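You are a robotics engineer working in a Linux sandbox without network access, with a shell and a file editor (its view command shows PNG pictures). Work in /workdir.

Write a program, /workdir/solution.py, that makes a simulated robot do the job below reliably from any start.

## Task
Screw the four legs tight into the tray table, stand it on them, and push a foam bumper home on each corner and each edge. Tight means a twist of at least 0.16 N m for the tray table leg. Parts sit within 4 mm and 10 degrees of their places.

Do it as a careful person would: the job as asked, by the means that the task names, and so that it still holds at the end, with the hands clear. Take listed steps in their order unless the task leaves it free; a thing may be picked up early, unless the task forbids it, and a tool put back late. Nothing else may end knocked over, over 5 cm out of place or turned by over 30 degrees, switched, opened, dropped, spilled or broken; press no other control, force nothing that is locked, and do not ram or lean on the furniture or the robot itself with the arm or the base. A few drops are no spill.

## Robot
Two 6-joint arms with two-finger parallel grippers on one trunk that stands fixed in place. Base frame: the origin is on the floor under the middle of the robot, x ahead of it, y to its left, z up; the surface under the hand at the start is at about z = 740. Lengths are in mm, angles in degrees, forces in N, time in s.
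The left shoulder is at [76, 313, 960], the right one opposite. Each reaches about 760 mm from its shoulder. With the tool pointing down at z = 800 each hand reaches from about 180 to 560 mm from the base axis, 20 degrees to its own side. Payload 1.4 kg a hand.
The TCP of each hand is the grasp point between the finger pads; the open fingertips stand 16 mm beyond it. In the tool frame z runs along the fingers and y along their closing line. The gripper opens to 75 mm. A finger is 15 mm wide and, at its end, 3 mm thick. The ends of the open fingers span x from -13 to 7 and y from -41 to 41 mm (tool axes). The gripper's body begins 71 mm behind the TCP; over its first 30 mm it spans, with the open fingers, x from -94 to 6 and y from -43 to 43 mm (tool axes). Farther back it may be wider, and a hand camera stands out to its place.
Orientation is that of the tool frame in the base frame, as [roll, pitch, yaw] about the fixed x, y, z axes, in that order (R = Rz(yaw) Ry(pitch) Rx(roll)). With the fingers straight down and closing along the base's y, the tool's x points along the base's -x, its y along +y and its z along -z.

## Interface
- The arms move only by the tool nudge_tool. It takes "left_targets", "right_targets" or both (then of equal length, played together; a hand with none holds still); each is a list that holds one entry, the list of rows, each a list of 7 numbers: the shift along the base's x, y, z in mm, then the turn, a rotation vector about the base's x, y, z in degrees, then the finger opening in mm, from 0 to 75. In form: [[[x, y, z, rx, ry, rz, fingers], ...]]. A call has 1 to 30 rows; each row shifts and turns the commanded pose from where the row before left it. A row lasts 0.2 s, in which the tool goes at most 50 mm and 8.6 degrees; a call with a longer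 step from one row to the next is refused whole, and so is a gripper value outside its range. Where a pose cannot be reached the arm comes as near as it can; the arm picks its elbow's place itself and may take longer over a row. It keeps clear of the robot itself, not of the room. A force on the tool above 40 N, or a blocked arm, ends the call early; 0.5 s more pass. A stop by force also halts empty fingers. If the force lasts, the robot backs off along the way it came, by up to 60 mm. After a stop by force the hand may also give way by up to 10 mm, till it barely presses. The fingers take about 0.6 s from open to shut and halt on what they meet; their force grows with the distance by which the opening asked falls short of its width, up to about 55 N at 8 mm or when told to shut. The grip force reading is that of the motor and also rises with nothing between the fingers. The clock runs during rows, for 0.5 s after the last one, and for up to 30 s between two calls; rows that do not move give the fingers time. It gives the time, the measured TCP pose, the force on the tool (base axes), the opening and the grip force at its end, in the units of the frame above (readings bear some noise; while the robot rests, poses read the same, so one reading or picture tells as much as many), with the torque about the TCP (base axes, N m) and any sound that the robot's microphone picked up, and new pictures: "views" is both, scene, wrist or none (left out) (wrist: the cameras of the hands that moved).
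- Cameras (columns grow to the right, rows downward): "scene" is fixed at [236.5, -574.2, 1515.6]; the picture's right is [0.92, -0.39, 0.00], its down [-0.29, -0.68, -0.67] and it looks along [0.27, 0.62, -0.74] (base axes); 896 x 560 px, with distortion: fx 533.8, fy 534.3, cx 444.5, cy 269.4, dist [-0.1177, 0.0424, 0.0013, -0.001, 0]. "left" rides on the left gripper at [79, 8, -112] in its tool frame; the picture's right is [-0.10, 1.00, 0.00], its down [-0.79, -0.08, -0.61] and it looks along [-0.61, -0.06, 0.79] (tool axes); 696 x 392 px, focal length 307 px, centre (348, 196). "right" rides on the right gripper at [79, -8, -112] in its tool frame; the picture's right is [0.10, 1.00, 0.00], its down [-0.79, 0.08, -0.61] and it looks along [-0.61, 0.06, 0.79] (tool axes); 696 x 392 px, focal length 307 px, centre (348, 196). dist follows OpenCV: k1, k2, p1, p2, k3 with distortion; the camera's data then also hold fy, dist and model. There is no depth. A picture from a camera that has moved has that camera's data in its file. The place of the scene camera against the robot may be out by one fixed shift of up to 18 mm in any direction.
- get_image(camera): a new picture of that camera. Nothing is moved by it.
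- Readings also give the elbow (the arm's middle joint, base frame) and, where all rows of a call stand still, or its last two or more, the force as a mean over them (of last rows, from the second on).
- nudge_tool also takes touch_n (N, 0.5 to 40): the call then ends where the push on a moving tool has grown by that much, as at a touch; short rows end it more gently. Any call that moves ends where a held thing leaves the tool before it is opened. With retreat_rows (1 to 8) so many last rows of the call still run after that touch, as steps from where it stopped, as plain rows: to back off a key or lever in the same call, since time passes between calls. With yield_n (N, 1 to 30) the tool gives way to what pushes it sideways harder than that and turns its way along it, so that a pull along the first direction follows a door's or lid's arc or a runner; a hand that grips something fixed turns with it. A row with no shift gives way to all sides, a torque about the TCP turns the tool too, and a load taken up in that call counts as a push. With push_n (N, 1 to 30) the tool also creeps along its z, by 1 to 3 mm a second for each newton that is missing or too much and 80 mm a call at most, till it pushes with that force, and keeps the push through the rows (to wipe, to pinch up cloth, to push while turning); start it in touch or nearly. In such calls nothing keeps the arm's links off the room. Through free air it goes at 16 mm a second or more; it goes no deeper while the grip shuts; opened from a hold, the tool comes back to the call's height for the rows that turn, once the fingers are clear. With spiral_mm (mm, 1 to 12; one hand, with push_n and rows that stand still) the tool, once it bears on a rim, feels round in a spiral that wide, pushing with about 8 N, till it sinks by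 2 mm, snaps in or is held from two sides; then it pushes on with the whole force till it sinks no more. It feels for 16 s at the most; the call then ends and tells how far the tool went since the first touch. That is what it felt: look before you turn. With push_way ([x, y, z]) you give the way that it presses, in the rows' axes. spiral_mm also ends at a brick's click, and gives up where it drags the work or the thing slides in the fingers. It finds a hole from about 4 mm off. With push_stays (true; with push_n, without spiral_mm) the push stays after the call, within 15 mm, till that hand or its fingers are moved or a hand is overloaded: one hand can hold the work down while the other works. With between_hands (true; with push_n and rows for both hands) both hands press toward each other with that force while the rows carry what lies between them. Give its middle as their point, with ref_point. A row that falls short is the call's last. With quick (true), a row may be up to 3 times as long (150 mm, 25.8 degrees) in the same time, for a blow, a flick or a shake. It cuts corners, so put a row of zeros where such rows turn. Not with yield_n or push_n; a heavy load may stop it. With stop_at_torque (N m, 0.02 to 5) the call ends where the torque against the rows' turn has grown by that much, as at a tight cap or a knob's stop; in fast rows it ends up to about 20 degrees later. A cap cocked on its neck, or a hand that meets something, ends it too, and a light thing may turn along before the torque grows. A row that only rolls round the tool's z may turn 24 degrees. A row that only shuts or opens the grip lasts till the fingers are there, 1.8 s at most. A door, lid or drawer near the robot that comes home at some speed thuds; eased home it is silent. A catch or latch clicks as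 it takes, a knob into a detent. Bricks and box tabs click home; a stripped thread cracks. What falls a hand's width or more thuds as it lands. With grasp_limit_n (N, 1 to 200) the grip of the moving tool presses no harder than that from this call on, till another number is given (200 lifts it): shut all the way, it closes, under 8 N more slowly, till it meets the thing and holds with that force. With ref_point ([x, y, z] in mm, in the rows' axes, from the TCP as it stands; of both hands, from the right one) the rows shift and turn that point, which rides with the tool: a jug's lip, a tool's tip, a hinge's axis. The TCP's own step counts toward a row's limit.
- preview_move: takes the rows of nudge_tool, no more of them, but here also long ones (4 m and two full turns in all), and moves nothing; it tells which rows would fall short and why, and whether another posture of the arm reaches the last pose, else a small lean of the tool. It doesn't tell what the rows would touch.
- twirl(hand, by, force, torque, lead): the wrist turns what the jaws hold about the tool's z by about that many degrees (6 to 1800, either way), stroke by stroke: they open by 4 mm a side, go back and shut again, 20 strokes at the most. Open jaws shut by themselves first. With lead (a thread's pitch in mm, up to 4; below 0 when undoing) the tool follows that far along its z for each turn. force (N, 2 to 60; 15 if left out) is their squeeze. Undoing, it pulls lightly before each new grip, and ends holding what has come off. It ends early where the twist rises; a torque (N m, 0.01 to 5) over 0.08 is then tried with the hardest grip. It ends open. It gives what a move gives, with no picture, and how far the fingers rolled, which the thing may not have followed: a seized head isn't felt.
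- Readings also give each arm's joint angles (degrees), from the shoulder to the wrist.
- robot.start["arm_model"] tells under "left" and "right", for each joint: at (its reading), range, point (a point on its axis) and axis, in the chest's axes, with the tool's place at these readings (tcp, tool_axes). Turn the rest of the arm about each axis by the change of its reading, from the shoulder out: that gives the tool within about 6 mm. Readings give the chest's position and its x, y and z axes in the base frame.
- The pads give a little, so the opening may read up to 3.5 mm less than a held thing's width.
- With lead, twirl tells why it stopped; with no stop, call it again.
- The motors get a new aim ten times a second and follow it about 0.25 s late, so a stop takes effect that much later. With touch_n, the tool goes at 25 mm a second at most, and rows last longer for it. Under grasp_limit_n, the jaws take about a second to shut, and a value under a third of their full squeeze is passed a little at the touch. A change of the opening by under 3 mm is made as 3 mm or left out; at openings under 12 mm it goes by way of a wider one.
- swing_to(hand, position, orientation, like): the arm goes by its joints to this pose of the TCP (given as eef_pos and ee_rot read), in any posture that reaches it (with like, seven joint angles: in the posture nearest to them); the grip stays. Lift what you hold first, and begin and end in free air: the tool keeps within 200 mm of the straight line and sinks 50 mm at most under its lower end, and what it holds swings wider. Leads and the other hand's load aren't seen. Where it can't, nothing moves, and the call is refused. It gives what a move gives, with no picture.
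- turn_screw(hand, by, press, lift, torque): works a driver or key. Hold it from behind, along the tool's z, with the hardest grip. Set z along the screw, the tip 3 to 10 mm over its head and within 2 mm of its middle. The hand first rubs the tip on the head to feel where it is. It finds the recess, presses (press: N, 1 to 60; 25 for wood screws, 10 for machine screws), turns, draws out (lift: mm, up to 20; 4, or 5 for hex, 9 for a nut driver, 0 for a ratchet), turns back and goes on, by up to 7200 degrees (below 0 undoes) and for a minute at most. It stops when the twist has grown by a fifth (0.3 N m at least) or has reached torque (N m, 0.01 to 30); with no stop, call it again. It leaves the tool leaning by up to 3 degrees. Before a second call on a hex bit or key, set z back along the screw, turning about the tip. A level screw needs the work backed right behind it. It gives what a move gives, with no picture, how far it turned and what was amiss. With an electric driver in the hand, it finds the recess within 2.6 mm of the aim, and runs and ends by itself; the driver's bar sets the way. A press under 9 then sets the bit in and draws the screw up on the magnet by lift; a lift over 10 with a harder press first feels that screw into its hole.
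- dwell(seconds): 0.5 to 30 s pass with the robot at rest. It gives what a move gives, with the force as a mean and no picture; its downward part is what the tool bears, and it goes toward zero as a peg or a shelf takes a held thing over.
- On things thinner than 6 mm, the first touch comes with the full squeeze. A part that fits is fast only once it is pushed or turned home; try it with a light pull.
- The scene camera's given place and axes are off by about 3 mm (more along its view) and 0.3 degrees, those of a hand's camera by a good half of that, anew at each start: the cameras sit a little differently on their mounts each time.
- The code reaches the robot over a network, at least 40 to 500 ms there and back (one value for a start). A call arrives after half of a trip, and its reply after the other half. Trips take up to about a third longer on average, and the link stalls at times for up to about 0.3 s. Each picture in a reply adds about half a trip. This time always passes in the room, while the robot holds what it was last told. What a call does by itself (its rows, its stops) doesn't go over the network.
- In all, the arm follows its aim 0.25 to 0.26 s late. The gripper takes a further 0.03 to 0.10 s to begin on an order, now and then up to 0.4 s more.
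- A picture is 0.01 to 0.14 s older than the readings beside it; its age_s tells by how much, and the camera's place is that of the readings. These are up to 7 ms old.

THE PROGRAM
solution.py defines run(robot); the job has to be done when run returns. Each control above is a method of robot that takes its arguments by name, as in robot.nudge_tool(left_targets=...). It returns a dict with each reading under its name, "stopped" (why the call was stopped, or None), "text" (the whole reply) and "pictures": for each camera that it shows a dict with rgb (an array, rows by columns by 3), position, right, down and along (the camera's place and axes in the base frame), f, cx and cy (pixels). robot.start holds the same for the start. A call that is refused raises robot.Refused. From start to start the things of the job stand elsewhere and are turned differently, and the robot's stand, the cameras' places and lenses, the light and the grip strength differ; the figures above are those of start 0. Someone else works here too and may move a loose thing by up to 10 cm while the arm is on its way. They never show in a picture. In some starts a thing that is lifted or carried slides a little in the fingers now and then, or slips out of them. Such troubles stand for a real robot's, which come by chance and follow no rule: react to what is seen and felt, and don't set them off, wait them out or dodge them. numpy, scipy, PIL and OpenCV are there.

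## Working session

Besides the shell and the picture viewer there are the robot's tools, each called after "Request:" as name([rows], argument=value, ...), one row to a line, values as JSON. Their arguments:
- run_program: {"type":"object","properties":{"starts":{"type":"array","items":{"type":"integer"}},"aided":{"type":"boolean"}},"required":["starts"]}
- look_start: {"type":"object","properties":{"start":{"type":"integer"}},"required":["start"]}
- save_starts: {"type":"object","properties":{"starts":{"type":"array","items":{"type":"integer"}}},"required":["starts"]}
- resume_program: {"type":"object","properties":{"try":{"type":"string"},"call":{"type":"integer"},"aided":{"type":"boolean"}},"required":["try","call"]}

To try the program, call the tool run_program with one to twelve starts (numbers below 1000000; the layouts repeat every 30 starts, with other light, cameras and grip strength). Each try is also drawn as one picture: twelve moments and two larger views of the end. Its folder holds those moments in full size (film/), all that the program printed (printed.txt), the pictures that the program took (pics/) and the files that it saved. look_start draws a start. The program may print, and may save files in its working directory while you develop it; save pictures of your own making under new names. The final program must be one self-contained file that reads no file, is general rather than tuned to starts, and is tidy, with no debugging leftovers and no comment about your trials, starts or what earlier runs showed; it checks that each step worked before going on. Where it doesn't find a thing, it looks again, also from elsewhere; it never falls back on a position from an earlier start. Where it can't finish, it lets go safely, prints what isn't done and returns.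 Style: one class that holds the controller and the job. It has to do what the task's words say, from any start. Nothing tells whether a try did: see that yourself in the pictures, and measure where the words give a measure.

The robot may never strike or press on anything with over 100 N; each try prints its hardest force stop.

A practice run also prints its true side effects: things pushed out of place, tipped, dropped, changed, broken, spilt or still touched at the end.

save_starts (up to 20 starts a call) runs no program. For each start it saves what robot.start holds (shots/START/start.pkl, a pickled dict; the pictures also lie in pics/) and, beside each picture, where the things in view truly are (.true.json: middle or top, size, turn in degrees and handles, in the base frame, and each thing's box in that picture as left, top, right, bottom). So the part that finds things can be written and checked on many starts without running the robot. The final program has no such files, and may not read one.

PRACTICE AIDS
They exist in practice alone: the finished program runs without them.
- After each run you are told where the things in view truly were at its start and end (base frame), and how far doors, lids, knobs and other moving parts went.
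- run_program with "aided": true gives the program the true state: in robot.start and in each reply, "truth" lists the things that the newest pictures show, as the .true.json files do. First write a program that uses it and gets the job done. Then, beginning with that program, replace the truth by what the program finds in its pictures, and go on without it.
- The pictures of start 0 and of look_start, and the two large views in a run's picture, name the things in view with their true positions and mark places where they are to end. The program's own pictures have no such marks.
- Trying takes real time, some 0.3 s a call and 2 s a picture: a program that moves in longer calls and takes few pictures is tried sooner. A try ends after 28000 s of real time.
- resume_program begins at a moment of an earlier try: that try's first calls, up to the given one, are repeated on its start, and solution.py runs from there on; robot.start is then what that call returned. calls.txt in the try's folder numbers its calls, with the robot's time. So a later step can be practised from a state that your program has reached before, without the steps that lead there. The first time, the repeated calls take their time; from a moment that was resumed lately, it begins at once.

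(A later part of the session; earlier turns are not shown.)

Request:
run_program(starts=[30,31,33,34,37,39,40,42,43,46,47,49], aided=true)

```text
start 30: the program ran to its end; ended at 920 s after 334 calls; force stops 0; side effects: tray leg4 on the floor; picture: runs/064_start30/film.png
truly, at the start (base frame, mm): tray table top middle [460.0, 60.0, 760.0], turned -90.0 degrees; tray table leg middle [553.0, 462.0, 761.0], turned -27.0 degrees; tray table leg middle [754.0, 419.0, 756.0], turned -5.0 degrees; tray table leg middle [553.0, 269.0, 762.0], turned -94.0 degrees; tray table leg middle [571.0, 352.0, 762.0], turned -36.0 degrees; corner bumper middle [421.0, 294.0, 762.0], turned 45.0 degrees; corner bumper middle [421.0, 394.0, 762.0], turned 45.0 degrees; corner bumper middle [331.0, 294.0, 762.0], turned 45.0 degrees; corner bumper middle [331.0, 394.0, 762.0], turned 45.0 degrees; long edge bumper middle [460.0, -161.0, 762.0], turned 0.0 degrees; short edge bumper middle [380.0, -286.0, 762.0], turned 0.0 degrees; long edge bumper middle [460.0, -223.0, 762.0], turned 0.0 degrees; short edge bumper middle [540.0, -286.0, 762.0], turned 0.0 degrees; work board middle [460.0, 60.0, 743.0], turned -90.0 degrees
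truly, at the end (base frame, mm): tray table top middle [376.0, 49.0, 760.0], turned -90.0 degrees; tray table leg middle [310.0, 167.0, 825.0], turned -90.0 degrees; tray table leg middle [442.0, -68.0, 825.0], turned 124.0 degrees; tray table leg middle [308.0, -67.0, 825.0], turned 55.0 degrees; corner bumper middle [421.0, 294.0, 762.0], turned 45.0 degrees; corner bumper middle [421.0, 394.0, 762.0], turned 45.0 degrees; corner bumper middle [330.0, 307.0, 762.0], turned 16.0 degrees; corner bumper middle [331.0, 394.0, 762.0], turned 45.0 degrees; long edge bumper middle [460.0, -160.0, 762.0], turned 0.0 degrees; short edge bumper middle [380.0, -285.0, 762.0], turned 0.0 degrees; long edge bumper middle [460.0, -222.0, 762.0], turned 0.0 degrees; short edge bumper middle [540.0, -286.0, 762.0], turned 0.0 degrees
next_step: a move was stopped: stopped in row 7 (left hand): the held thing left the tool; the commanded pose is now the measured one
next_step: the leg 3 was not found
next_step: the leg 3 was not found
next_step: the leg 3 was not found
next_step: no loose leg is within reach
next_step: no loose leg is within reach
next_step: no loose leg is within reach
next_step: no loose leg is within reach
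next_step: no loose leg is within reach
next_step: no loose leg is within reach
next_step: no loose leg is within reach
next_step: no loose leg is within reach
Not done: the leg 3 isn't screwed tight; the table doesn't stand on its legs; the corner bumper 1 isn't pushed home; the corner bumper 2 isn't pushed home; the corner bumper 3 isn't pushed home; the corner bumper 4 isn't pushed home; the long bumper 1 isn't pushed home; the long bumper 2 isn't pushed home; the short bumper 1 isn't pushed home; the short bumper 2 isn't pushed home
calls 334 time 920.3 cpu 72 wall 1050

start 31: the program ran to its end; ended at 1915 s after 678 calls; force stops 0; side effects: none; picture: runs/064_start31/film.png
truly, at the start (base frame, mm): tray table top middle [453.0, 21.0, 760.0], turned 175.0 degrees; tray table leg middle [632.0, 401.0, 761.0], turned -175.0 degrees; tray table leg middle [535.0, 184.0, 762.0], turned 158.0 degrees; tray table leg middle [593.0, 339.0, 762.0], turned 146.0 degrees; tray table leg middle [590.0, 251.0, 762.0], turned -157.0 degrees; corner bumper middle [421.0, 244.0, 762.0], turned 45.0 degrees; corner bumper middle [421.0, 344.0, 762.0], turned 45.0 degrees; corner bumper middle [331.0, 244.0, 762.0], turned 45.0 degrees; corner bumper middle [331.0, 344.0, 762.0], turned 45.0 degrees; long edge bumper middle [460.0, -211.0, 762.0], turned 0.0 degrees; short edge bumper middle [380.0, -336.0, 762.0], turned 0.0 degrees; long edge bumper middle [460.0, -273.0, 762.0], turned 0.0 degrees; short edge bumper middle [540.0, -336.0, 762.0], turned 0.0 degrees; work board middle [460.0, 10.0, 743.0], turned -90.0 degrees
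truly, at the end (base frame, mm): tray table top middle [380.0, 19.0, 876.0], turned -100.0 degrees; tray table leg middle [294.0, -85.0, 811.0], turned -133.0 degrees; tray table leg middle [426.0, -108.0, 811.0], turned 130.0 degrees; corner bumper middle [254.0, -113.0, 884.0], turned -55.0 degrees; corner bumper middle [506.0, 151.0, 884.0], turned 125.0 degrees; corner bumper middle [454.0, -147.0, 884.0], turned 35.0 degrees; corner bumper middle [306.0, 185.0, 884.0], turned -145.0 degrees; long edge bumper middle [488.0, 0.0, 884.0], turned 80.0 degrees; long edge bumper middle [272.0, 38.0, 884.0], turned -100.0 degrees; short edge bumper middle [407.0, 177.0, 884.0], turned 170.0 degrees
next_step: the short bumper 2 didn't go onto the rim
The table is assembled.
calls 678 time 1915.1 cpu 131 wall 2609

start 33: the program ran to its end; ended at 1838 s after 681 calls; force stops 0; side effects: none; picture: runs/064_start33/film.png
truly, at the start (base frame, mm): tray table top middle [460.0, -90.0, 760.0], turned -90.0 degrees; tray table leg middle [640.0, 57.0, 760.0], turned 95.0 degrees; tray table leg middle [589.0, 165.0, 761.0], turned 168.0 degrees; tray table leg middle [658.0, 226.0, 756.0], turned 86.0 degrees; tray table leg middle [517.0, 315.0, 761.0], turned -137.0 degrees; corner bumper middle [421.0, 144.0, 762.0], turned 45.0 degrees; corner bumper middle [421.0, 244.0, 762.0], turned 45.0 degrees; corner bumper middle [331.0, 144.0, 762.0], turned 45.0 degrees; corner bumper middle [331.0, 244.0, 762.0], turned 45.0 degrees; long edge bumper middle [460.0, -311.0, 762.0], turned 0.0 degrees; short edge bumper middle [380.0, -436.0, 762.0], turned 0.0 degrees; long edge bumper middle [460.0, -373.0, 762.0], turned 0.0 degrees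; short edge bumper middle [540.0, -436.0, 762.0], turned 0.0 degrees; work board middle [460.0, -90.0, 743.0], turned -90.0 degrees
truly, at the end (base frame, mm): tray table top middle [369.0, -84.0, 876.0], turned -99.0 degrees; tray table leg middle [418.0, -210.0, 811.0], turned -60.0 degrees; tray table leg middle [286.0, -189.0, 811.0], turned 1.0 degrees; corner bumper middle [492.0, 50.0, 884.0], turned 126.0 degrees; corner bumper middle [247.0, -218.0, 884.0], turned -54.0 degrees; corner bumper middle [447.0, -249.0, 884.0], turned 36.0 degrees; corner bumper middle [292.0, 81.0, 884.0], turned -144.0 degrees; long edge bumper middle [261.0, -67.0, 884.0], turned -99.0 degrees; short edge bumper middle [345.0, -242.0, 884.0], turned -9.0 degrees; long edge bumper middle [478.0, -100.0, 884.0], turned 81.0 degrees; short edge bumper middle [393.0, 74.0, 884.0], turned 171.0 degrees
next_step: the left hand missed the leg 1
next_step: the long bumper 2 or the tray is not where it was
The table is assembled.
calls 681 time 1838.4 cpu 140 wall 2362

start 34: the program ran to its end; ended at 2163 s after 755 calls; force stops 0; side effects: none; picture: runs/064_start34/film.png
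truly, at the start (base frame, mm): tray table top middle [410.0, 110.0, 760.0], turned -90.0 degrees; tray table leg middle [416.0, 525.0, 761.0], turned 175.0 degrees; tray table leg middle [572.0, 203.0, 761.0], turned -144.0 degrees; tray table leg middle [583.0, 89.0, 761.0], turned -133.0 degrees; tray table leg middle [513.0, 523.0, 761.0], turned 102.0 degrees; corner bumper middle [371.0, 344.0, 762.0], turned 45.0 degrees; corner bumper middle [371.0, 444.0, 762.0], turned 45.0 degrees; corner bumper middle [281.0, 344.0, 762.0], turned 45.0 degrees; corner bumper middle [281.0, 444.0, 762.0], turned 45.0 degrees; long edge bumper middle [410.0, -111.0, 762.0], turned 0.0 degrees; short edge bumper middle [330.0, -236.0, 762.0], turned 0.0 degrees; long edge bumper middle [410.0, -173.0, 762.0], turned 0.0 degrees; short edge bumper middle [490.0, -236.0, 762.0], turned 0.0 degrees; work board middle [410.0, 110.0, 743.0], turned -90.0 degrees
truly, at the end (base frame, mm): tray table top middle [353.0, 133.0, 876.0], turned -91.0 degrees; tray table leg middle [422.0, 249.0, 811.0], turned 18.0 degrees; tray table leg middle [288.0, 251.0, 811.0], turned 70.0 degrees; corner bumper middle [249.0, -17.0, 884.0], turned -46.0 degrees; corner bumper middle [457.0, 283.0, 884.0], turned 134.0 degrees; corner bumper middle [254.0, 286.0, 884.0], turned -136.0 degrees; long edge bumper middle [243.0, 135.0, 884.0], turned -91.0 degrees; short edge bumper middle [351.0, -27.0, 884.0], turned -1.0 degrees; long edge bumper middle [463.0, 131.0, 884.0], turned 89.0 degrees; short edge bumper middle [356.0, 293.0, 884.0], turned 179.0 degrees
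next_step: a move was stopped: stopped in row 18 (left hand): the held thing left the tool; the commanded pose is now the measured one
The table is assembled.
calls 755 time 2163.0 cpu 178 wall 2907

start 37: the program ran to its end; ended at 1837 s after 660 calls; force stops 0; side effects: none; picture: runs/064_start37/film.png
truly, at the start (base frame, mm): tray table top middle [346.0, -53.0, 760.0], turned 93.0 degrees; tray table leg middle [545.0, 278.0, 761.0], turned 106.0 degrees; tray table leg middle [565.0, 337.0, 761.0], turned 99.0 degrees; tray table leg middle [457.0, 247.0, 762.0], turned -168.0 degrees; tray table leg middle [435.0, 388.0, 760.0], turned -176.0 degrees; corner bumper middle [371.0, 194.0, 762.0], turned 45.0 degrees; corner bumper middle [371.0, 294.0, 762.0], turned 45.0 degrees; corner bumper middle [281.0, 194.0, 762.0], turned 45.0 degrees; corner bumper middle [281.0, 294.0, 762.0], turned 45.0 degrees; long edge bumper middle [410.0, -261.0, 762.0], turned 0.0 degrees; short edge bumper middle [330.0, -386.0, 762.0], turned 0.0 degrees; long edge bumper middle [410.0, -323.0, 762.0], turned 0.0 degrees; short edge bumper middle [490.0, -386.0, 762.0], turned 0.0 degrees; work board middle [410.0, -40.0, 743.0], turned -90.0 degrees
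truly, at the end (base frame, mm): tray table top middle [337.0, -4.0, 876.0], turned 85.0 degrees; tray table leg middle [395.0, -126.0, 811.0], turned -124.0 degrees; corner bumper middle [426.0, -162.0, 884.0], turned 40.0 degrees; corner bumper middle [450.0, 139.0, 884.0], turned 130.0 degrees; long edge bumper middle [375.0, -236.0, 762.0], turned -1.0 degrees; short edge bumper middle [290.0, -362.0, 762.0], turned -4.0 degrees; long edge bumper middle [373.0, -298.0, 762.0], turned -1.0 degrees; short edge bumper middle [450.0, -395.0, 761.0], turned -12.0 degrees
next_step: a move was stopped: stopped in row 7 (left hand): the held thing left the tool; the commanded pose is now the measured one
next_step: a move was stopped: stopped in row 8 (right hand): the held thing left the tool; the commanded pose is now the measured one
next_step: the right hand missed the long bumper 1
next_step: the right hand missed the long bumper 1
next_step: the right hand missed the long bumper 1
next_step: the right hand missed the long bumper 1
next_step: the right hand missed the long bumper 1
next_step: the long bumper 1 didn't go onto the rim
next_step: the right hand missed the long bumper 1
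Not done: the long bumper 1 isn't pushed home; the long bumper 2 isn't pushed home; the short bumper 1 isn't pushed home; the short bumper 2 isn't pushed home
calls 660 time 1836.6 cpu 194 wall 2359

start 39: the program ran to its end; ended at 1938 s after 712 calls; force stops 0; side effects: none; picture: runs/064_start39/film.png
truly, at the start (base frame, mm): tray table top middle [442.0, -51.0, 760.0], turned 82.0 degrees; tray table leg middle [695.0, 113.0, 755.0], turned 164.0 degrees; tray table leg middle [601.0, 373.0, 761.0], turned -163.0 degrees; tray table leg middle [710.0, 46.0, 756.0], turned 167.0 degrees; tray table leg middle [621.0, 272.0, 761.0], turned -117.0 degrees; corner bumper middle [421.0, 194.0, 762.0], turned 45.0 degrees; corner bumper middle [421.0, 294.0, 762.0], turned 45.0 degrees; corner bumper middle [331.0, 194.0, 762.0], turned 45.0 degrees; corner bumper middle [331.0, 294.0, 762.0], turned 45.0 degrees; long edge bumper middle [460.0, -261.0, 762.0], turned 0.0 degrees; short edge bumper middle [380.0, -386.0, 762.0], turned 0.0 degrees; long edge bumper middle [460.0, -323.0, 762.0], turned 0.0 degrees; short edge bumper middle [540.0, -386.0, 762.0], turned 0.0 degrees; work board middle [460.0, -40.0, 743.0], turned -90.0 degrees
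truly, at the end (base frame, mm): tray table top middle [379.0, -19.0, 876.0], turned 94.0 degrees; tray table leg middle [438.0, 102.0, 811.0], turned 67.0 degrees; tray table leg middle [453.0, -132.0, 811.0], turned 24.0 degrees; tray table leg middle [305.0, 94.0, 811.0], turned -67.0 degrees; corner bumper middle [470.0, 138.0, 884.0], turned 139.0 degrees; corner bumper middle [287.0, -176.0, 884.0], turned -41.0 degrees; corner bumper middle [489.0, -164.0, 884.0], turned 49.0 degrees; corner bumper middle [268.0, 126.0, 884.0], turned -131.0 degrees; long edge bumper middle [269.0, -26.0, 884.0], turned -86.0 degrees; short edge bumper middle [389.0, -179.0, 884.0], turned 4.0 degrees; long edge bumper middle [489.0, -12.0, 884.0], turned 94.0 degrees; short edge bumper middle [369.0, 141.0, 884.0], turned -176.0 degrees
next_step: a move was stopped: stopped in row 17 (left hand): the held thing left the tool; the commanded pose is now the measured one
next_step: a move was stopped: out of reach
The table is assembled.
calls 711 time 1938.4 cpu 160 wall 2473

start 40: the program ran to its end; ended at 2153 s after 678 calls; force stops 1, the hardest at 42 N; side effects: none; picture: runs/064_start40/film.png
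truly, at the start (base frame, mm): tray table top middle [310.0, 109.0, 760.0], turned -90.0 degrees; tray table leg middle [524.0, 506.0, 761.0], turned 89.0 degrees; tray table leg middle [401.0, 413.0, 761.0], turned -168.0 degrees; tray table leg middle [572.0, 440.0, 759.0], turned 54.0 degrees; tray table leg middle [420.0, 496.0, 762.0], turned -156.0 degrees; corner bumper middle [321.0, 344.0, 762.0], turned 45.0 degrees; corner bumper middle [321.0, 444.0, 762.0], turned 45.0 degrees; corner bumper middle [231.0, 344.0, 762.0], turned 45.0 degrees; corner bumper middle [231.0, 444.0, 762.0], turned 45.0 degrees; long edge bumper middle [360.0, -111.0, 762.0], turned 0.0 degrees; short edge bumper middle [280.0, -236.0, 762.0], turned 0.0 degrees; long edge bumper middle [360.0, -173.0, 762.0], turned 0.0 degrees; short edge bumper middle [440.0, -236.0, 762.0], turned 0.0 degrees; work board middle [360.0, 110.0, 743.0], turned -90.0 degrees; tray table leaflet middle [683.0, 58.0, 873.0], turned -81.0 degrees
truly, at the end (base frame, mm): tray table top middle [377.0, 134.0, 876.0], turned -89.0 degrees; corner bumper middle [475.0, 287.0, 884.0], turned 136.0 degrees; corner bumper middle [481.0, -15.0, 884.0], turned 46.0 degrees; corner bumper middle [273.0, 283.0, 884.0], turned -134.0 degrees; short edge bumper middle [374.0, 294.0, 884.0], turned -179.0 degrees; long edge bumper middle [487.0, 136.0, 884.0], turned 91.0 degrees
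next_step: the long bumper 2 didn't go onto the rim
The table is assembled.
calls 678 time 2153.1 cpu 151 wall 2840

start 42: the program ran to its end; ended at 1928 s after 701 calls; force stops 0; side effects: none; picture: runs/064_start42/film.png
truly, at the start (base frame, mm): tray table top middle [460.0, 110.0, 760.0], turned -90.0 degrees; tray table leg middle [705.0, 117.0, 756.0], turned 165.0 degrees; tray table leg middle [622.0, 376.0, 761.0], turned 169.0 degrees; tray table leg middle [304.0, 143.0, 762.0], turned -170.0 degrees; tray table leg middle [424.0, 537.0, 760.0], turned -8.0 degrees; corner bumper middle [421.0, 344.0, 762.0], turned 45.0 degrees; corner bumper middle [421.0, 444.0, 762.0], turned 45.0 degrees; corner bumper middle [331.0, 344.0, 762.0], turned 45.0 degrees; corner bumper middle [331.0, 444.0, 762.0], turned 45.0 degrees; long edge bumper middle [460.0, -111.0, 762.0], turned 0.0 degrees; short edge bumper middle [380.0, -236.0, 762.0], turned 0.0 degrees; long edge bumper middle [460.0, -173.0, 762.0], turned 0.0 degrees; short edge bumper middle [540.0, -236.0, 762.0], turned 0.0 degrees; work board middle [460.0, 110.0, 743.0], turned -90.0 degrees
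truly, at the end (base frame, mm): tray table top middle [340.0, 164.0, 876.0], turned -63.0 degrees; tray table leg middle [228.0, 238.0, 811.0], turned -129.0 degrees; tray table leg middle [347.0, 299.0, 811.0], turned -41.0 degrees; corner bumper middle [362.0, 345.0, 884.0], turned 162.0 degrees; corner bumper middle [319.0, -16.0, 884.0], turned -18.0 degrees; corner bumper middle [499.0, 76.0, 884.0], turned 72.0 degrees; corner bumper middle [181.0, 253.0, 884.0], turned -108.0 degrees; long edge bumper middle [242.0, 114.0, 884.0], turned -63.0 degrees; short edge bumper middle [380.0, -235.0, 762.0], turned 0.0 degrees; long edge bumper middle [449.0, 221.0, 884.0], turned 124.0 degrees; short edge bumper middle [540.0, -235.0, 762.0], turned 0.0 degrees
next_step: the left hand lost the leg 4
next_step: the leg 4 was not found
next_step: a move was stopped: out of reach
next_step: the long bumper 2 has come off the rim
next_step: a move was stopped: out of reach
next_step: a move was stopped: out of reach
Not done: the long bumper 2 isn't pushed home; the short bumper 1 isn't pushed home; the short bumper 2 isn't pushed home
calls 699 time 1927.6 cpu 174 wall 2475

start 43: the program ran to its end; ended at 2442 s after 872 calls; force stops 0; side effects: none; picture: runs/064_start43/film.png
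truly, at the start (base frame, mm): tray table top middle [410.0, -40.0, 760.0], turned -90.0 degrees; tray table leg middle [614.0, 121.0, 758.0], turned 28.0 degrees; tray table leg middle [477.0, 355.0, 761.0], turned -67.0 degrees; tray table leg middle [555.0, 235.0, 761.0], turned -121.0 degrees; tray table leg middle [575.0, 33.0, 761.0], turned -139.0 degrees; corner bumper middle [371.0, 194.0, 762.0], turned 45.0 degrees; corner bumper middle [371.0, 294.0, 762.0], turned 45.0 degrees; corner bumper middle [281.0, 194.0, 762.0], turned 45.0 degrees; corner bumper middle [281.0, 294.0, 762.0], turned 45.0 degrees; long edge bumper middle [410.0, -261.0, 762.0], turned 0.0 degrees; short edge bumper middle [330.0, -386.0, 762.0], turned 0.0 degrees; long edge bumper middle [410.0, -323.0, 762.0], turned 0.0 degrees; short edge bumper middle [490.0, -386.0, 762.0], turned 0.0 degrees; work board middle [410.0, -40.0, 743.0], turned -90.0 degrees
truly, at the end (base frame, mm): tray table top middle [357.0, -43.0, 876.0], turned -101.0 degrees; tray table leg middle [401.0, -170.0, 811.0], turned -170.0 degrees; tray table leg middle [313.0, 85.0, 811.0], turned -140.0 degrees; tray table leg middle [445.0, 60.0, 811.0], turned -25.0 degrees; corner bumper middle [229.0, -173.0, 884.0], turned -56.0 degrees; corner bumper middle [428.0, -210.0, 884.0], turned 34.0 degrees; corner bumper middle [485.0, 87.0, 884.0], turned 124.0 degrees; corner bumper middle [286.0, 125.0, 884.0], turned -146.0 degrees; long edge bumper middle [219.0, -12.0, 759.0], turned 52.0 degrees; short edge bumper middle [387.0, 114.0, 884.0], turned 169.0 degrees; long edge bumper middle [465.0, -63.0, 884.0], turned 79.0 degrees; short edge bumper middle [327.0, -200.0, 884.0], turned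 -11.0 degrees
next_step: the long bumper 2 has moved
next_step: the long bumper 2 didn't go onto the rim
next_step: the long bumper 2 has come off the rim
next_step: no bumper can be brought to its place
next_step: the long bumper 2 was not found
next_step: no bumper can be brought to its place
next_step: no bumper can be brought to its place
next_step: no bumper can be brought to its place
Not done: the long bumper 2 isn't pushed home
calls 872 time 2442.2 cpu 204 wall 3081

start 46: the program ran to its end; ended at 1280 s after 447 calls; force stops 0; side effects: none; picture: runs/064_start46/film.png
truly, at the start (base frame, mm): tray table top middle [360.0, -90.0, 760.0], turned -90.0 degrees; tray table leg middle [626.0, 155.0, 756.0], turned 143.0 degrees; tray table leg middle [551.0, 20.0, 759.0], turned 24.0 degrees; tray table leg middle [574.0, -80.0, 757.0], turned 32.0 degrees; tray table leg middle [605.0, 79.0, 779.0], turned -38.0 degrees; corner bumper middle [321.0, 144.0, 762.0], turned 45.0 degrees; corner bumper middle [321.0, 244.0, 762.0], turned 45.0 degrees; corner bumper middle [231.0, 144.0, 762.0], turned 45.0 degrees; corner bumper middle [231.0, 244.0, 762.0], turned 45.0 degrees; long edge bumper middle [360.0, -311.0, 762.0], turned 0.0 degrees; short edge bumper middle [280.0, -436.0, 762.0], turned 0.0 degrees; long edge bumper middle [360.0, -373.0, 762.0], turned 0.0 degrees; short edge bumper middle [440.0, -436.0, 762.0], turned 0.0 degrees; work board middle [360.0, -90.0, 743.0], turned -90.0 degrees
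truly, at the end (base frame, mm): tray table top middle [475.0, -98.0, 760.0], turned -92.0 degrees; tray table leg middle [413.0, 21.0, 825.0], turned -89.0 degrees; tray table leg middle [537.0, -218.0, 825.0], turned -74.0 degrees; tray table leg middle [547.0, 16.0, 825.0], turned 116.0 degrees; tray table leg middle [403.0, -213.0, 825.0], turned 35.0 degrees; corner bumper middle [329.0, 144.0, 762.0], turned 45.0 degrees; corner bumper middle [329.0, 244.0, 762.0], turned 45.0 degrees; corner bumper middle [239.0, 144.0, 762.0], turned 45.0 degrees; corner bumper middle [239.0, 244.0, 762.0], turned 45.0 degrees; long edge bumper middle [367.0, -311.0, 762.0], turned 0.0 degrees; short edge bumper middle [287.0, -436.0, 762.0], turned 0.0 degrees; long edge bumper middle [367.0, -373.0, 762.0], turned 0.0 degrees; short edge bumper middle [447.0, -436.0, 762.0], turned 0.0 degrees
next_step: the leg 1 has moved
next_step: a move was stopped: stopped in row 6 (right hand): the arm was blocked; the commanded pose is now the measured one
next_step: a move was stopped: stopped in row 6 (right hand): the arm was blocked; the commanded pose is now the measured one
next_step: a move was stopped: stopped in row 29 (right hand): the arm was blocked; the commanded pose is now the measured one
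next_step: a move was stopped: stopped in row 29 (right hand): the arm was blocked; the commanded pose is now the measured one
next_step: no place to look from
next_step: a move was stopped: stopped in row 29 (right hand): the arm was blocked; the commanded pose is now the measured one
next_step: a move was stopped: stopped in row 29 (right hand): the arm was blocked; the commanded pose is now the measured one
next_step: a move was stopped: stopped in row 30 (right hand): the arm was blocked; the commanded pose is now the measured one
Not done: the table doesn't stand on its legs; the corner bumper 1 isn't pushed home; the corner bumper 2 isn't pushed home; the corner bumper 3 isn't pushed home; the corner bumper 4 isn't pushed home; the long bumper 1 isn't pushed home; the long bumper 2 isn't pushed home; the short bumper 1 isn't pushed home; the short bumper 2 isn't pushed home
calls 447 time 1280.1 cpu 111 wall 1535

start 47: the program ran to its end; ended at 28 s after 12 calls; force stops 0; side effects: none; picture: runs/064_start47/film.png
truly, at the start (base frame, mm): tray table top middle [471.0, 25.0, 760.0], turned 9.0 degrees; tray table leg middle [753.0, 330.0, 756.0], turned -32.0 degrees; tray table leg middle [618.0, 298.0, 761.0], turned 67.0 degrees; tray table leg middle [527.0, 192.0, 762.0], turned -106.0 degrees; tray table leg middle [388.0, 192.0, 762.0], turned -87.0 degrees; corner bumper middle [421.0, 294.0, 762.0], turned 45.0 degrees; corner bumper middle [421.0, 394.0, 762.0], turned 45.0 degrees; corner bumper middle [331.0, 294.0, 762.0], turned 45.0 degrees; corner bumper middle [331.0, 394.0, 762.0], turned 45.0 degrees; long edge bumper middle [460.0, -161.0, 762.0], turned 0.0 degrees; short edge bumper middle [380.0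, -286.0, 762.0], turned 0.0 degrees; long edge bumper middle [460.0, -223.0, 762.0], turned 0.0 degrees; short edge bumper middle [540.0, -286.0, 762.0], turned 0.0 degrees; work board middle [460.0, 60.0, 743.0], turned -90.0 degrees
truly, at the end (base frame, mm): tray table top middle [471.0, 25.0, 760.0], turned 9.0 degrees; tray table leg middle [753.0, 330.0, 756.0], turned -32.0 degrees; tray table leg middle [618.0, 298.0, 761.0], turned 67.0 degrees; tray table leg middle [527.0, 192.0, 762.0], turned -106.0 degrees; tray table leg middle [388.0, 192.0, 762.0], turned -87.0 degrees; corner bumper middle [421.0, 294.0, 762.0], turned 45.0 degrees; corner bumper middle [421.0, 394.0, 762.0], turned 45.0 degrees; corner bumper middle [331.0, 294.0, 762.0], turned 45.0 degrees; corner bumper middle [331.0, 394.0, 762.0], turned 45.0 degrees; long edge bumper middle [460.0, -161.0, 762.0], turned 0.0 degrees; short edge bumper middle [380.0, -286.0, 762.0], turned 0.0 degrees; long edge bumper middle [460.0, -223.0, 762.0], turned 0.0 degrees; short edge bumper middle [540.0, -286.0, 762.0], turned 0.0 degrees; work board middle [460.0, 60.0, 743.0], turned -90.0 degrees; tray table leaflet middle [817.0, 63.0, 873.0], turned -98.0 degrees
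survey: the work board was not found
Not done: the leg 1 isn't screwed tight; the leg 2 isn't screwed tight; the leg 3 isn't screwed tight; the leg 4 isn't screwed tight; the table doesn't stand on its legs; the corner bumper 1 isn't pushed home; the corner bumper 2 isn't pushed home; the corner bumper 3 isn't pushed home; the corner bumper 4 isn't pushed home; the long bumper 1 isn't pushed home; the long bumper 2 isn't pushed home; the short bumper 1 isn't pushed home; the short bumper 2 isn't pushed home
calls 12 time 27.9 cpu 1 wall 19

start 49: the program ran to its end; ended at 2003 s after 692 calls; force stops 0; side effects: none; picture: runs/064_start49/film.png
truly, at the start (base frame, mm): tray table top middle [484.0, -111.0, 760.0], turned 88.0 degrees; tray table leg middle [661.0, -21.0, 762.0], turned -68.0 degrees; tray table leg middle [617.0, 254.0, 762.0], turned -137.0 degrees; tray table leg middle [649.0, 88.0, 762.0], turned 158.0 degrees; tray table leg middle [578.0, 155.0, 762.0], turned 163.0 degrees; corner bumper middle [471.0, 144.0, 762.0], turned 45.0 degrees; corner bumper middle [471.0, 244.0, 762.0], turned 45.0 degrees; corner bumper middle [381.0, 144.0, 762.0], turned 45.0 degrees; corner bumper middle [381.0, 244.0, 762.0], turned 45.0 degrees; long edge bumper middle [510.0, -311.0, 762.0], turned 0.0 degrees; short edge bumper middle [430.0, -436.0, 762.0], turned 0.0 degrees; long edge bumper middle [510.0, -373.0, 762.0], turned 0.0 degrees; short edge bumper middle [590.0, -436.0, 762.0], turned 0.0 degrees; work board middle [510.0, -90.0, 743.0], turned -90.0 degrees
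truly, at the end (base frame, mm): tray table top middle [430.0, -72.0, 876.0], turned 91.0 degrees; tray table leg middle [499.0, -188.0, 811.0], turned 38.0 degrees; tray table leg middle [496.0, 46.0, 811.0], turned -167.0 degrees; tray table leg middle [362.0, 44.0, 811.0], turned -163.0 degrees; corner bumper middle [530.0, 81.0, 884.0], turned 136.0 degrees; corner bumper middle [534.0, -222.0, 884.0], turned 46.0 degrees; corner bumper middle [331.0, -224.0, 884.0], turned -44.0 degrees; corner bumper middle [327.0, 78.0, 884.0], turned -134.0 degrees; long edge bumper middle [510.0, -310.0, 762.0], turned 0.0 degrees; short edge bumper middle [432.0, -232.0, 884.0], turned 1.0 degrees; long edge bumper middle [320.0, -73.0, 884.0], turned -89.0 degrees; short edge bumper middle [428.0, 88.0, 884.0], turned -179.0 degrees
next_step: the leg 3 didn't find its stud
next_step: the leg 3 has moved
next_step: the leg 3 has moved
next_step: a move was stopped: stopped in row 9 (left hand): the held thing left the tool; the commanded pose is now the measured one
next_step: no bumper can be brought to its place
next_step: no bumper can be brought to its place
next_step: no bumper can be brought to its place
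next_step: no bumper can be brought to its place
next_step: no bumper can be brought to its place
Not done: the long bumper 2 isn't pushed home
calls 692 time 2003.2 cpu 141 wall 2590
```

```bash
cd /workdir; cat dev/w.sh dev/x.sh; cat runs/064_start47/log.txt | cut -c1-200 | head -30; ls runs/064_start47/pics
```

```text
#!/bin/bash
# w.sh RUN from to : only plans and troubles
awk -v a=$2 -v b=$3 '{n=substr($1,2)+0; if ($1 ~ /^\[/ && n>=a && n<=b) print}' /workdir/runs/$1/log.txt | grep -E "${G:-MISHAP|STOPPED|fitting.*left|fitting.*right|pushing.*hold|SOUND|MARK (find|rake|tip|shift|set_down|end)}" | sed -e 's/ (the readings are from after the stop)//; s/a move was stopped: //; s/array//; s/  */ /g; s/ bumper//; s/ at \[[^]]*\] \[[^]]*\]//' | cut -c1-${W:-140}
#!/bin/bash
# x.sh RUN : entries and pushes, short
grep -E "   miss| rim |MISH|heard|pushing|STOPPED" /workdir/runs/$1/log.txt | sed -e 's/\[(.*)\] //; s/q \[.*//; s/array//; s/ bumper//; s/  */ /g; s/, \[[0-9. ,-]*\], [-0-9.]*)$//' | cut -c1-${W:-110}
[12 28]   search board False
[12 28] MISHAP the work board was not found ['survey']
[12 28] MARK end
000_left.json
000_left.png
000_right.json
000_right.png
000_scene.json
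000_scene.png
004_left.json
004_left.png
004_right.json
004_right.png
007_left.json
007_left.png
007_right.json
007_right.png
010_left.json
010_left.png
010_right.json
010_right.png
013_left.json
013_left.png
013_right.json
013_right.png
016_left.json
016_left.png
016_right.json
016_right.png
```

View /workdir/runs/064_start47/film.png

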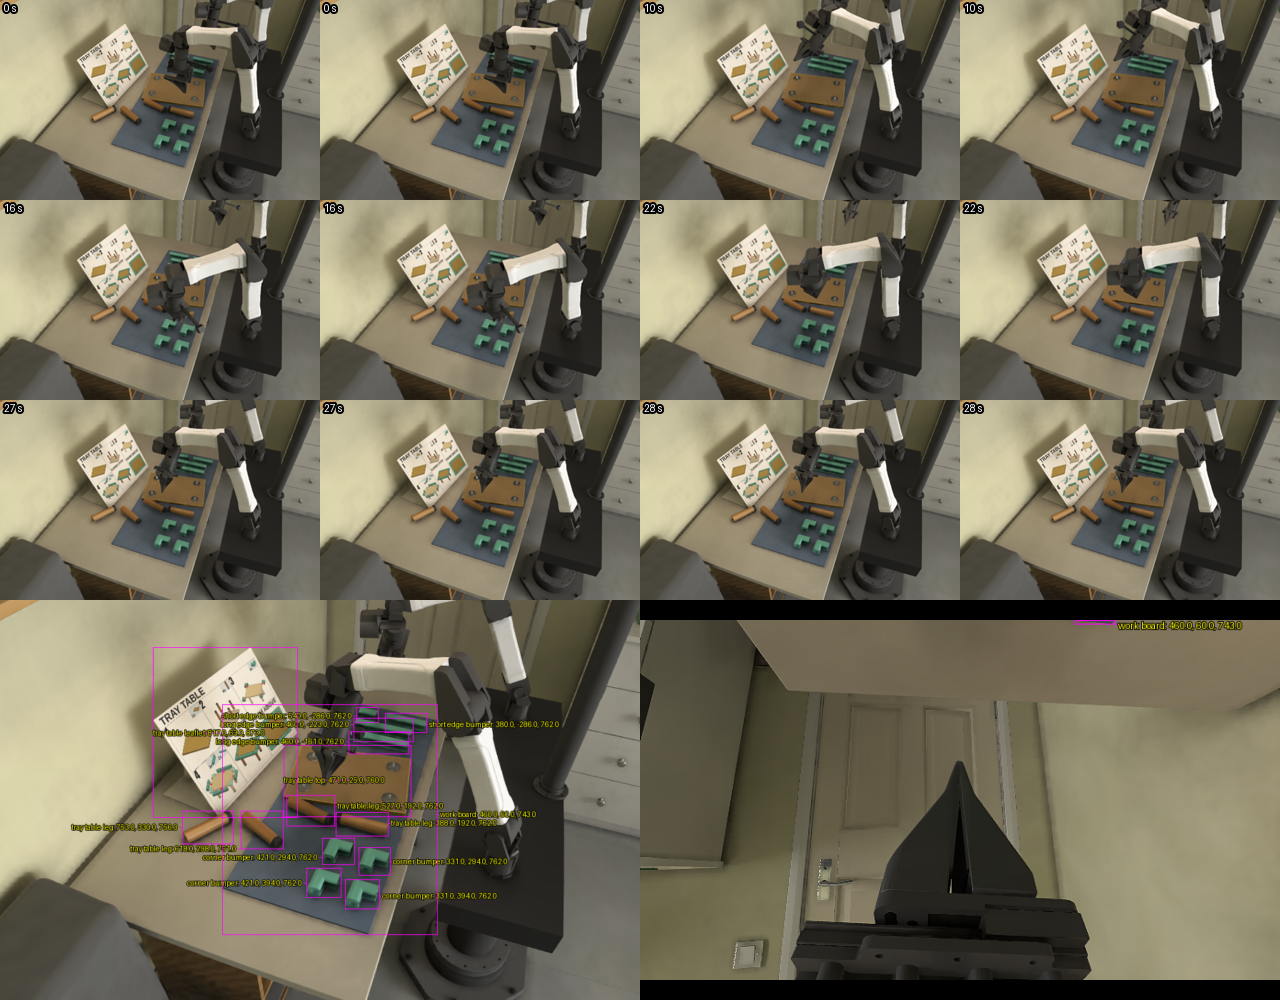

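```bash
cd /workdir; ls; ls src dev runs | head -150; wc -l src/*.py
```

```text
build.py
dev
k0.py
lg.sh
maps.py
pics
runs
shots
solution.py
src
start0
summ.py
dev:
all.sh
armov.py
bk.py
bl.py
blk.py
blk2.py
body.py
body2.py
body3.py
c0.py
c1.py
cal16.pkl
cal22.pkl
calb16.pkl
calb22.pkl
call.py
cl.py
cmd.py
ed.py
ent.py
ew.py
ewv.py
ewx.py
f0.py
f1.py
f2.py
f3.py
f4.py
g0.py
g1.py
guard.py
harness.py
inh.py
jl.py
k1.py
kp.py
lagfit.py
lean.py
legstat.py
lib.py
m_all.py
m_b1.py
m_b2.py
m_b3.py
m_b4.py
m_b5.py
m_dbg.py
m_dbg2.py
m_exp.py
m_exp2.py
m_legs.py
m_map.py
m_p1.py
m_p2.py
m_p3.py
m_p4.py
m_p5.py
m_survey.py
m_t1.py
m_t2.py
m_x.py
m_y.py
mksv.py
mkw.py
mock.py
mont.py
oe.py
ov.py
p1.py
p2.py
plib.py
pu.py
res.py
res2.py
ride.py
s1.py
s2.py
s3.py
s4.py
s5.py
s6.py
sim.py
simall.sh
simx.py
slip.py
slot.py
slotdata.py
slots.pkl
src_0
src_1
src_2
src_3
src_4
src_5
src_6
src_7
sv
sw.py
t1.py
t2.py
t3.py
t4.py
t5.py
t6.py
t7.py
tb.py
tr.py
tr2.py
tx.py
v.sh
v0.py
v1.py
w.sh
wb
x.py
x.sh
x2.py
x3.py

runs:
002_start1
004_start0
005_start16
005_start22
006_start16
006_start22
007_start0
007_start1
007_start12
007_start14
007_start16
007_start17
007_start19
007_start22
007_start25
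007_start5
007_start8
007_start9
008_start22
009_start22
010_start22
011_start22
012_start22
013_start22
014_start22
015_start22
016_start22
017_start22
018_start22
   369 src/a_geometry.py
   258 src/b_pictures.py
   197 src/c_clearance.py
   465 src/d_estimate.py
   397 src/e_motion.py
   223 src/f_handling.py
   307 src/g_legs.py
   173 src/h_turn.py
   400 src/i_bumpers.py
    93 src/j_job.py
     4 src/z_run.py
  2886 total
```

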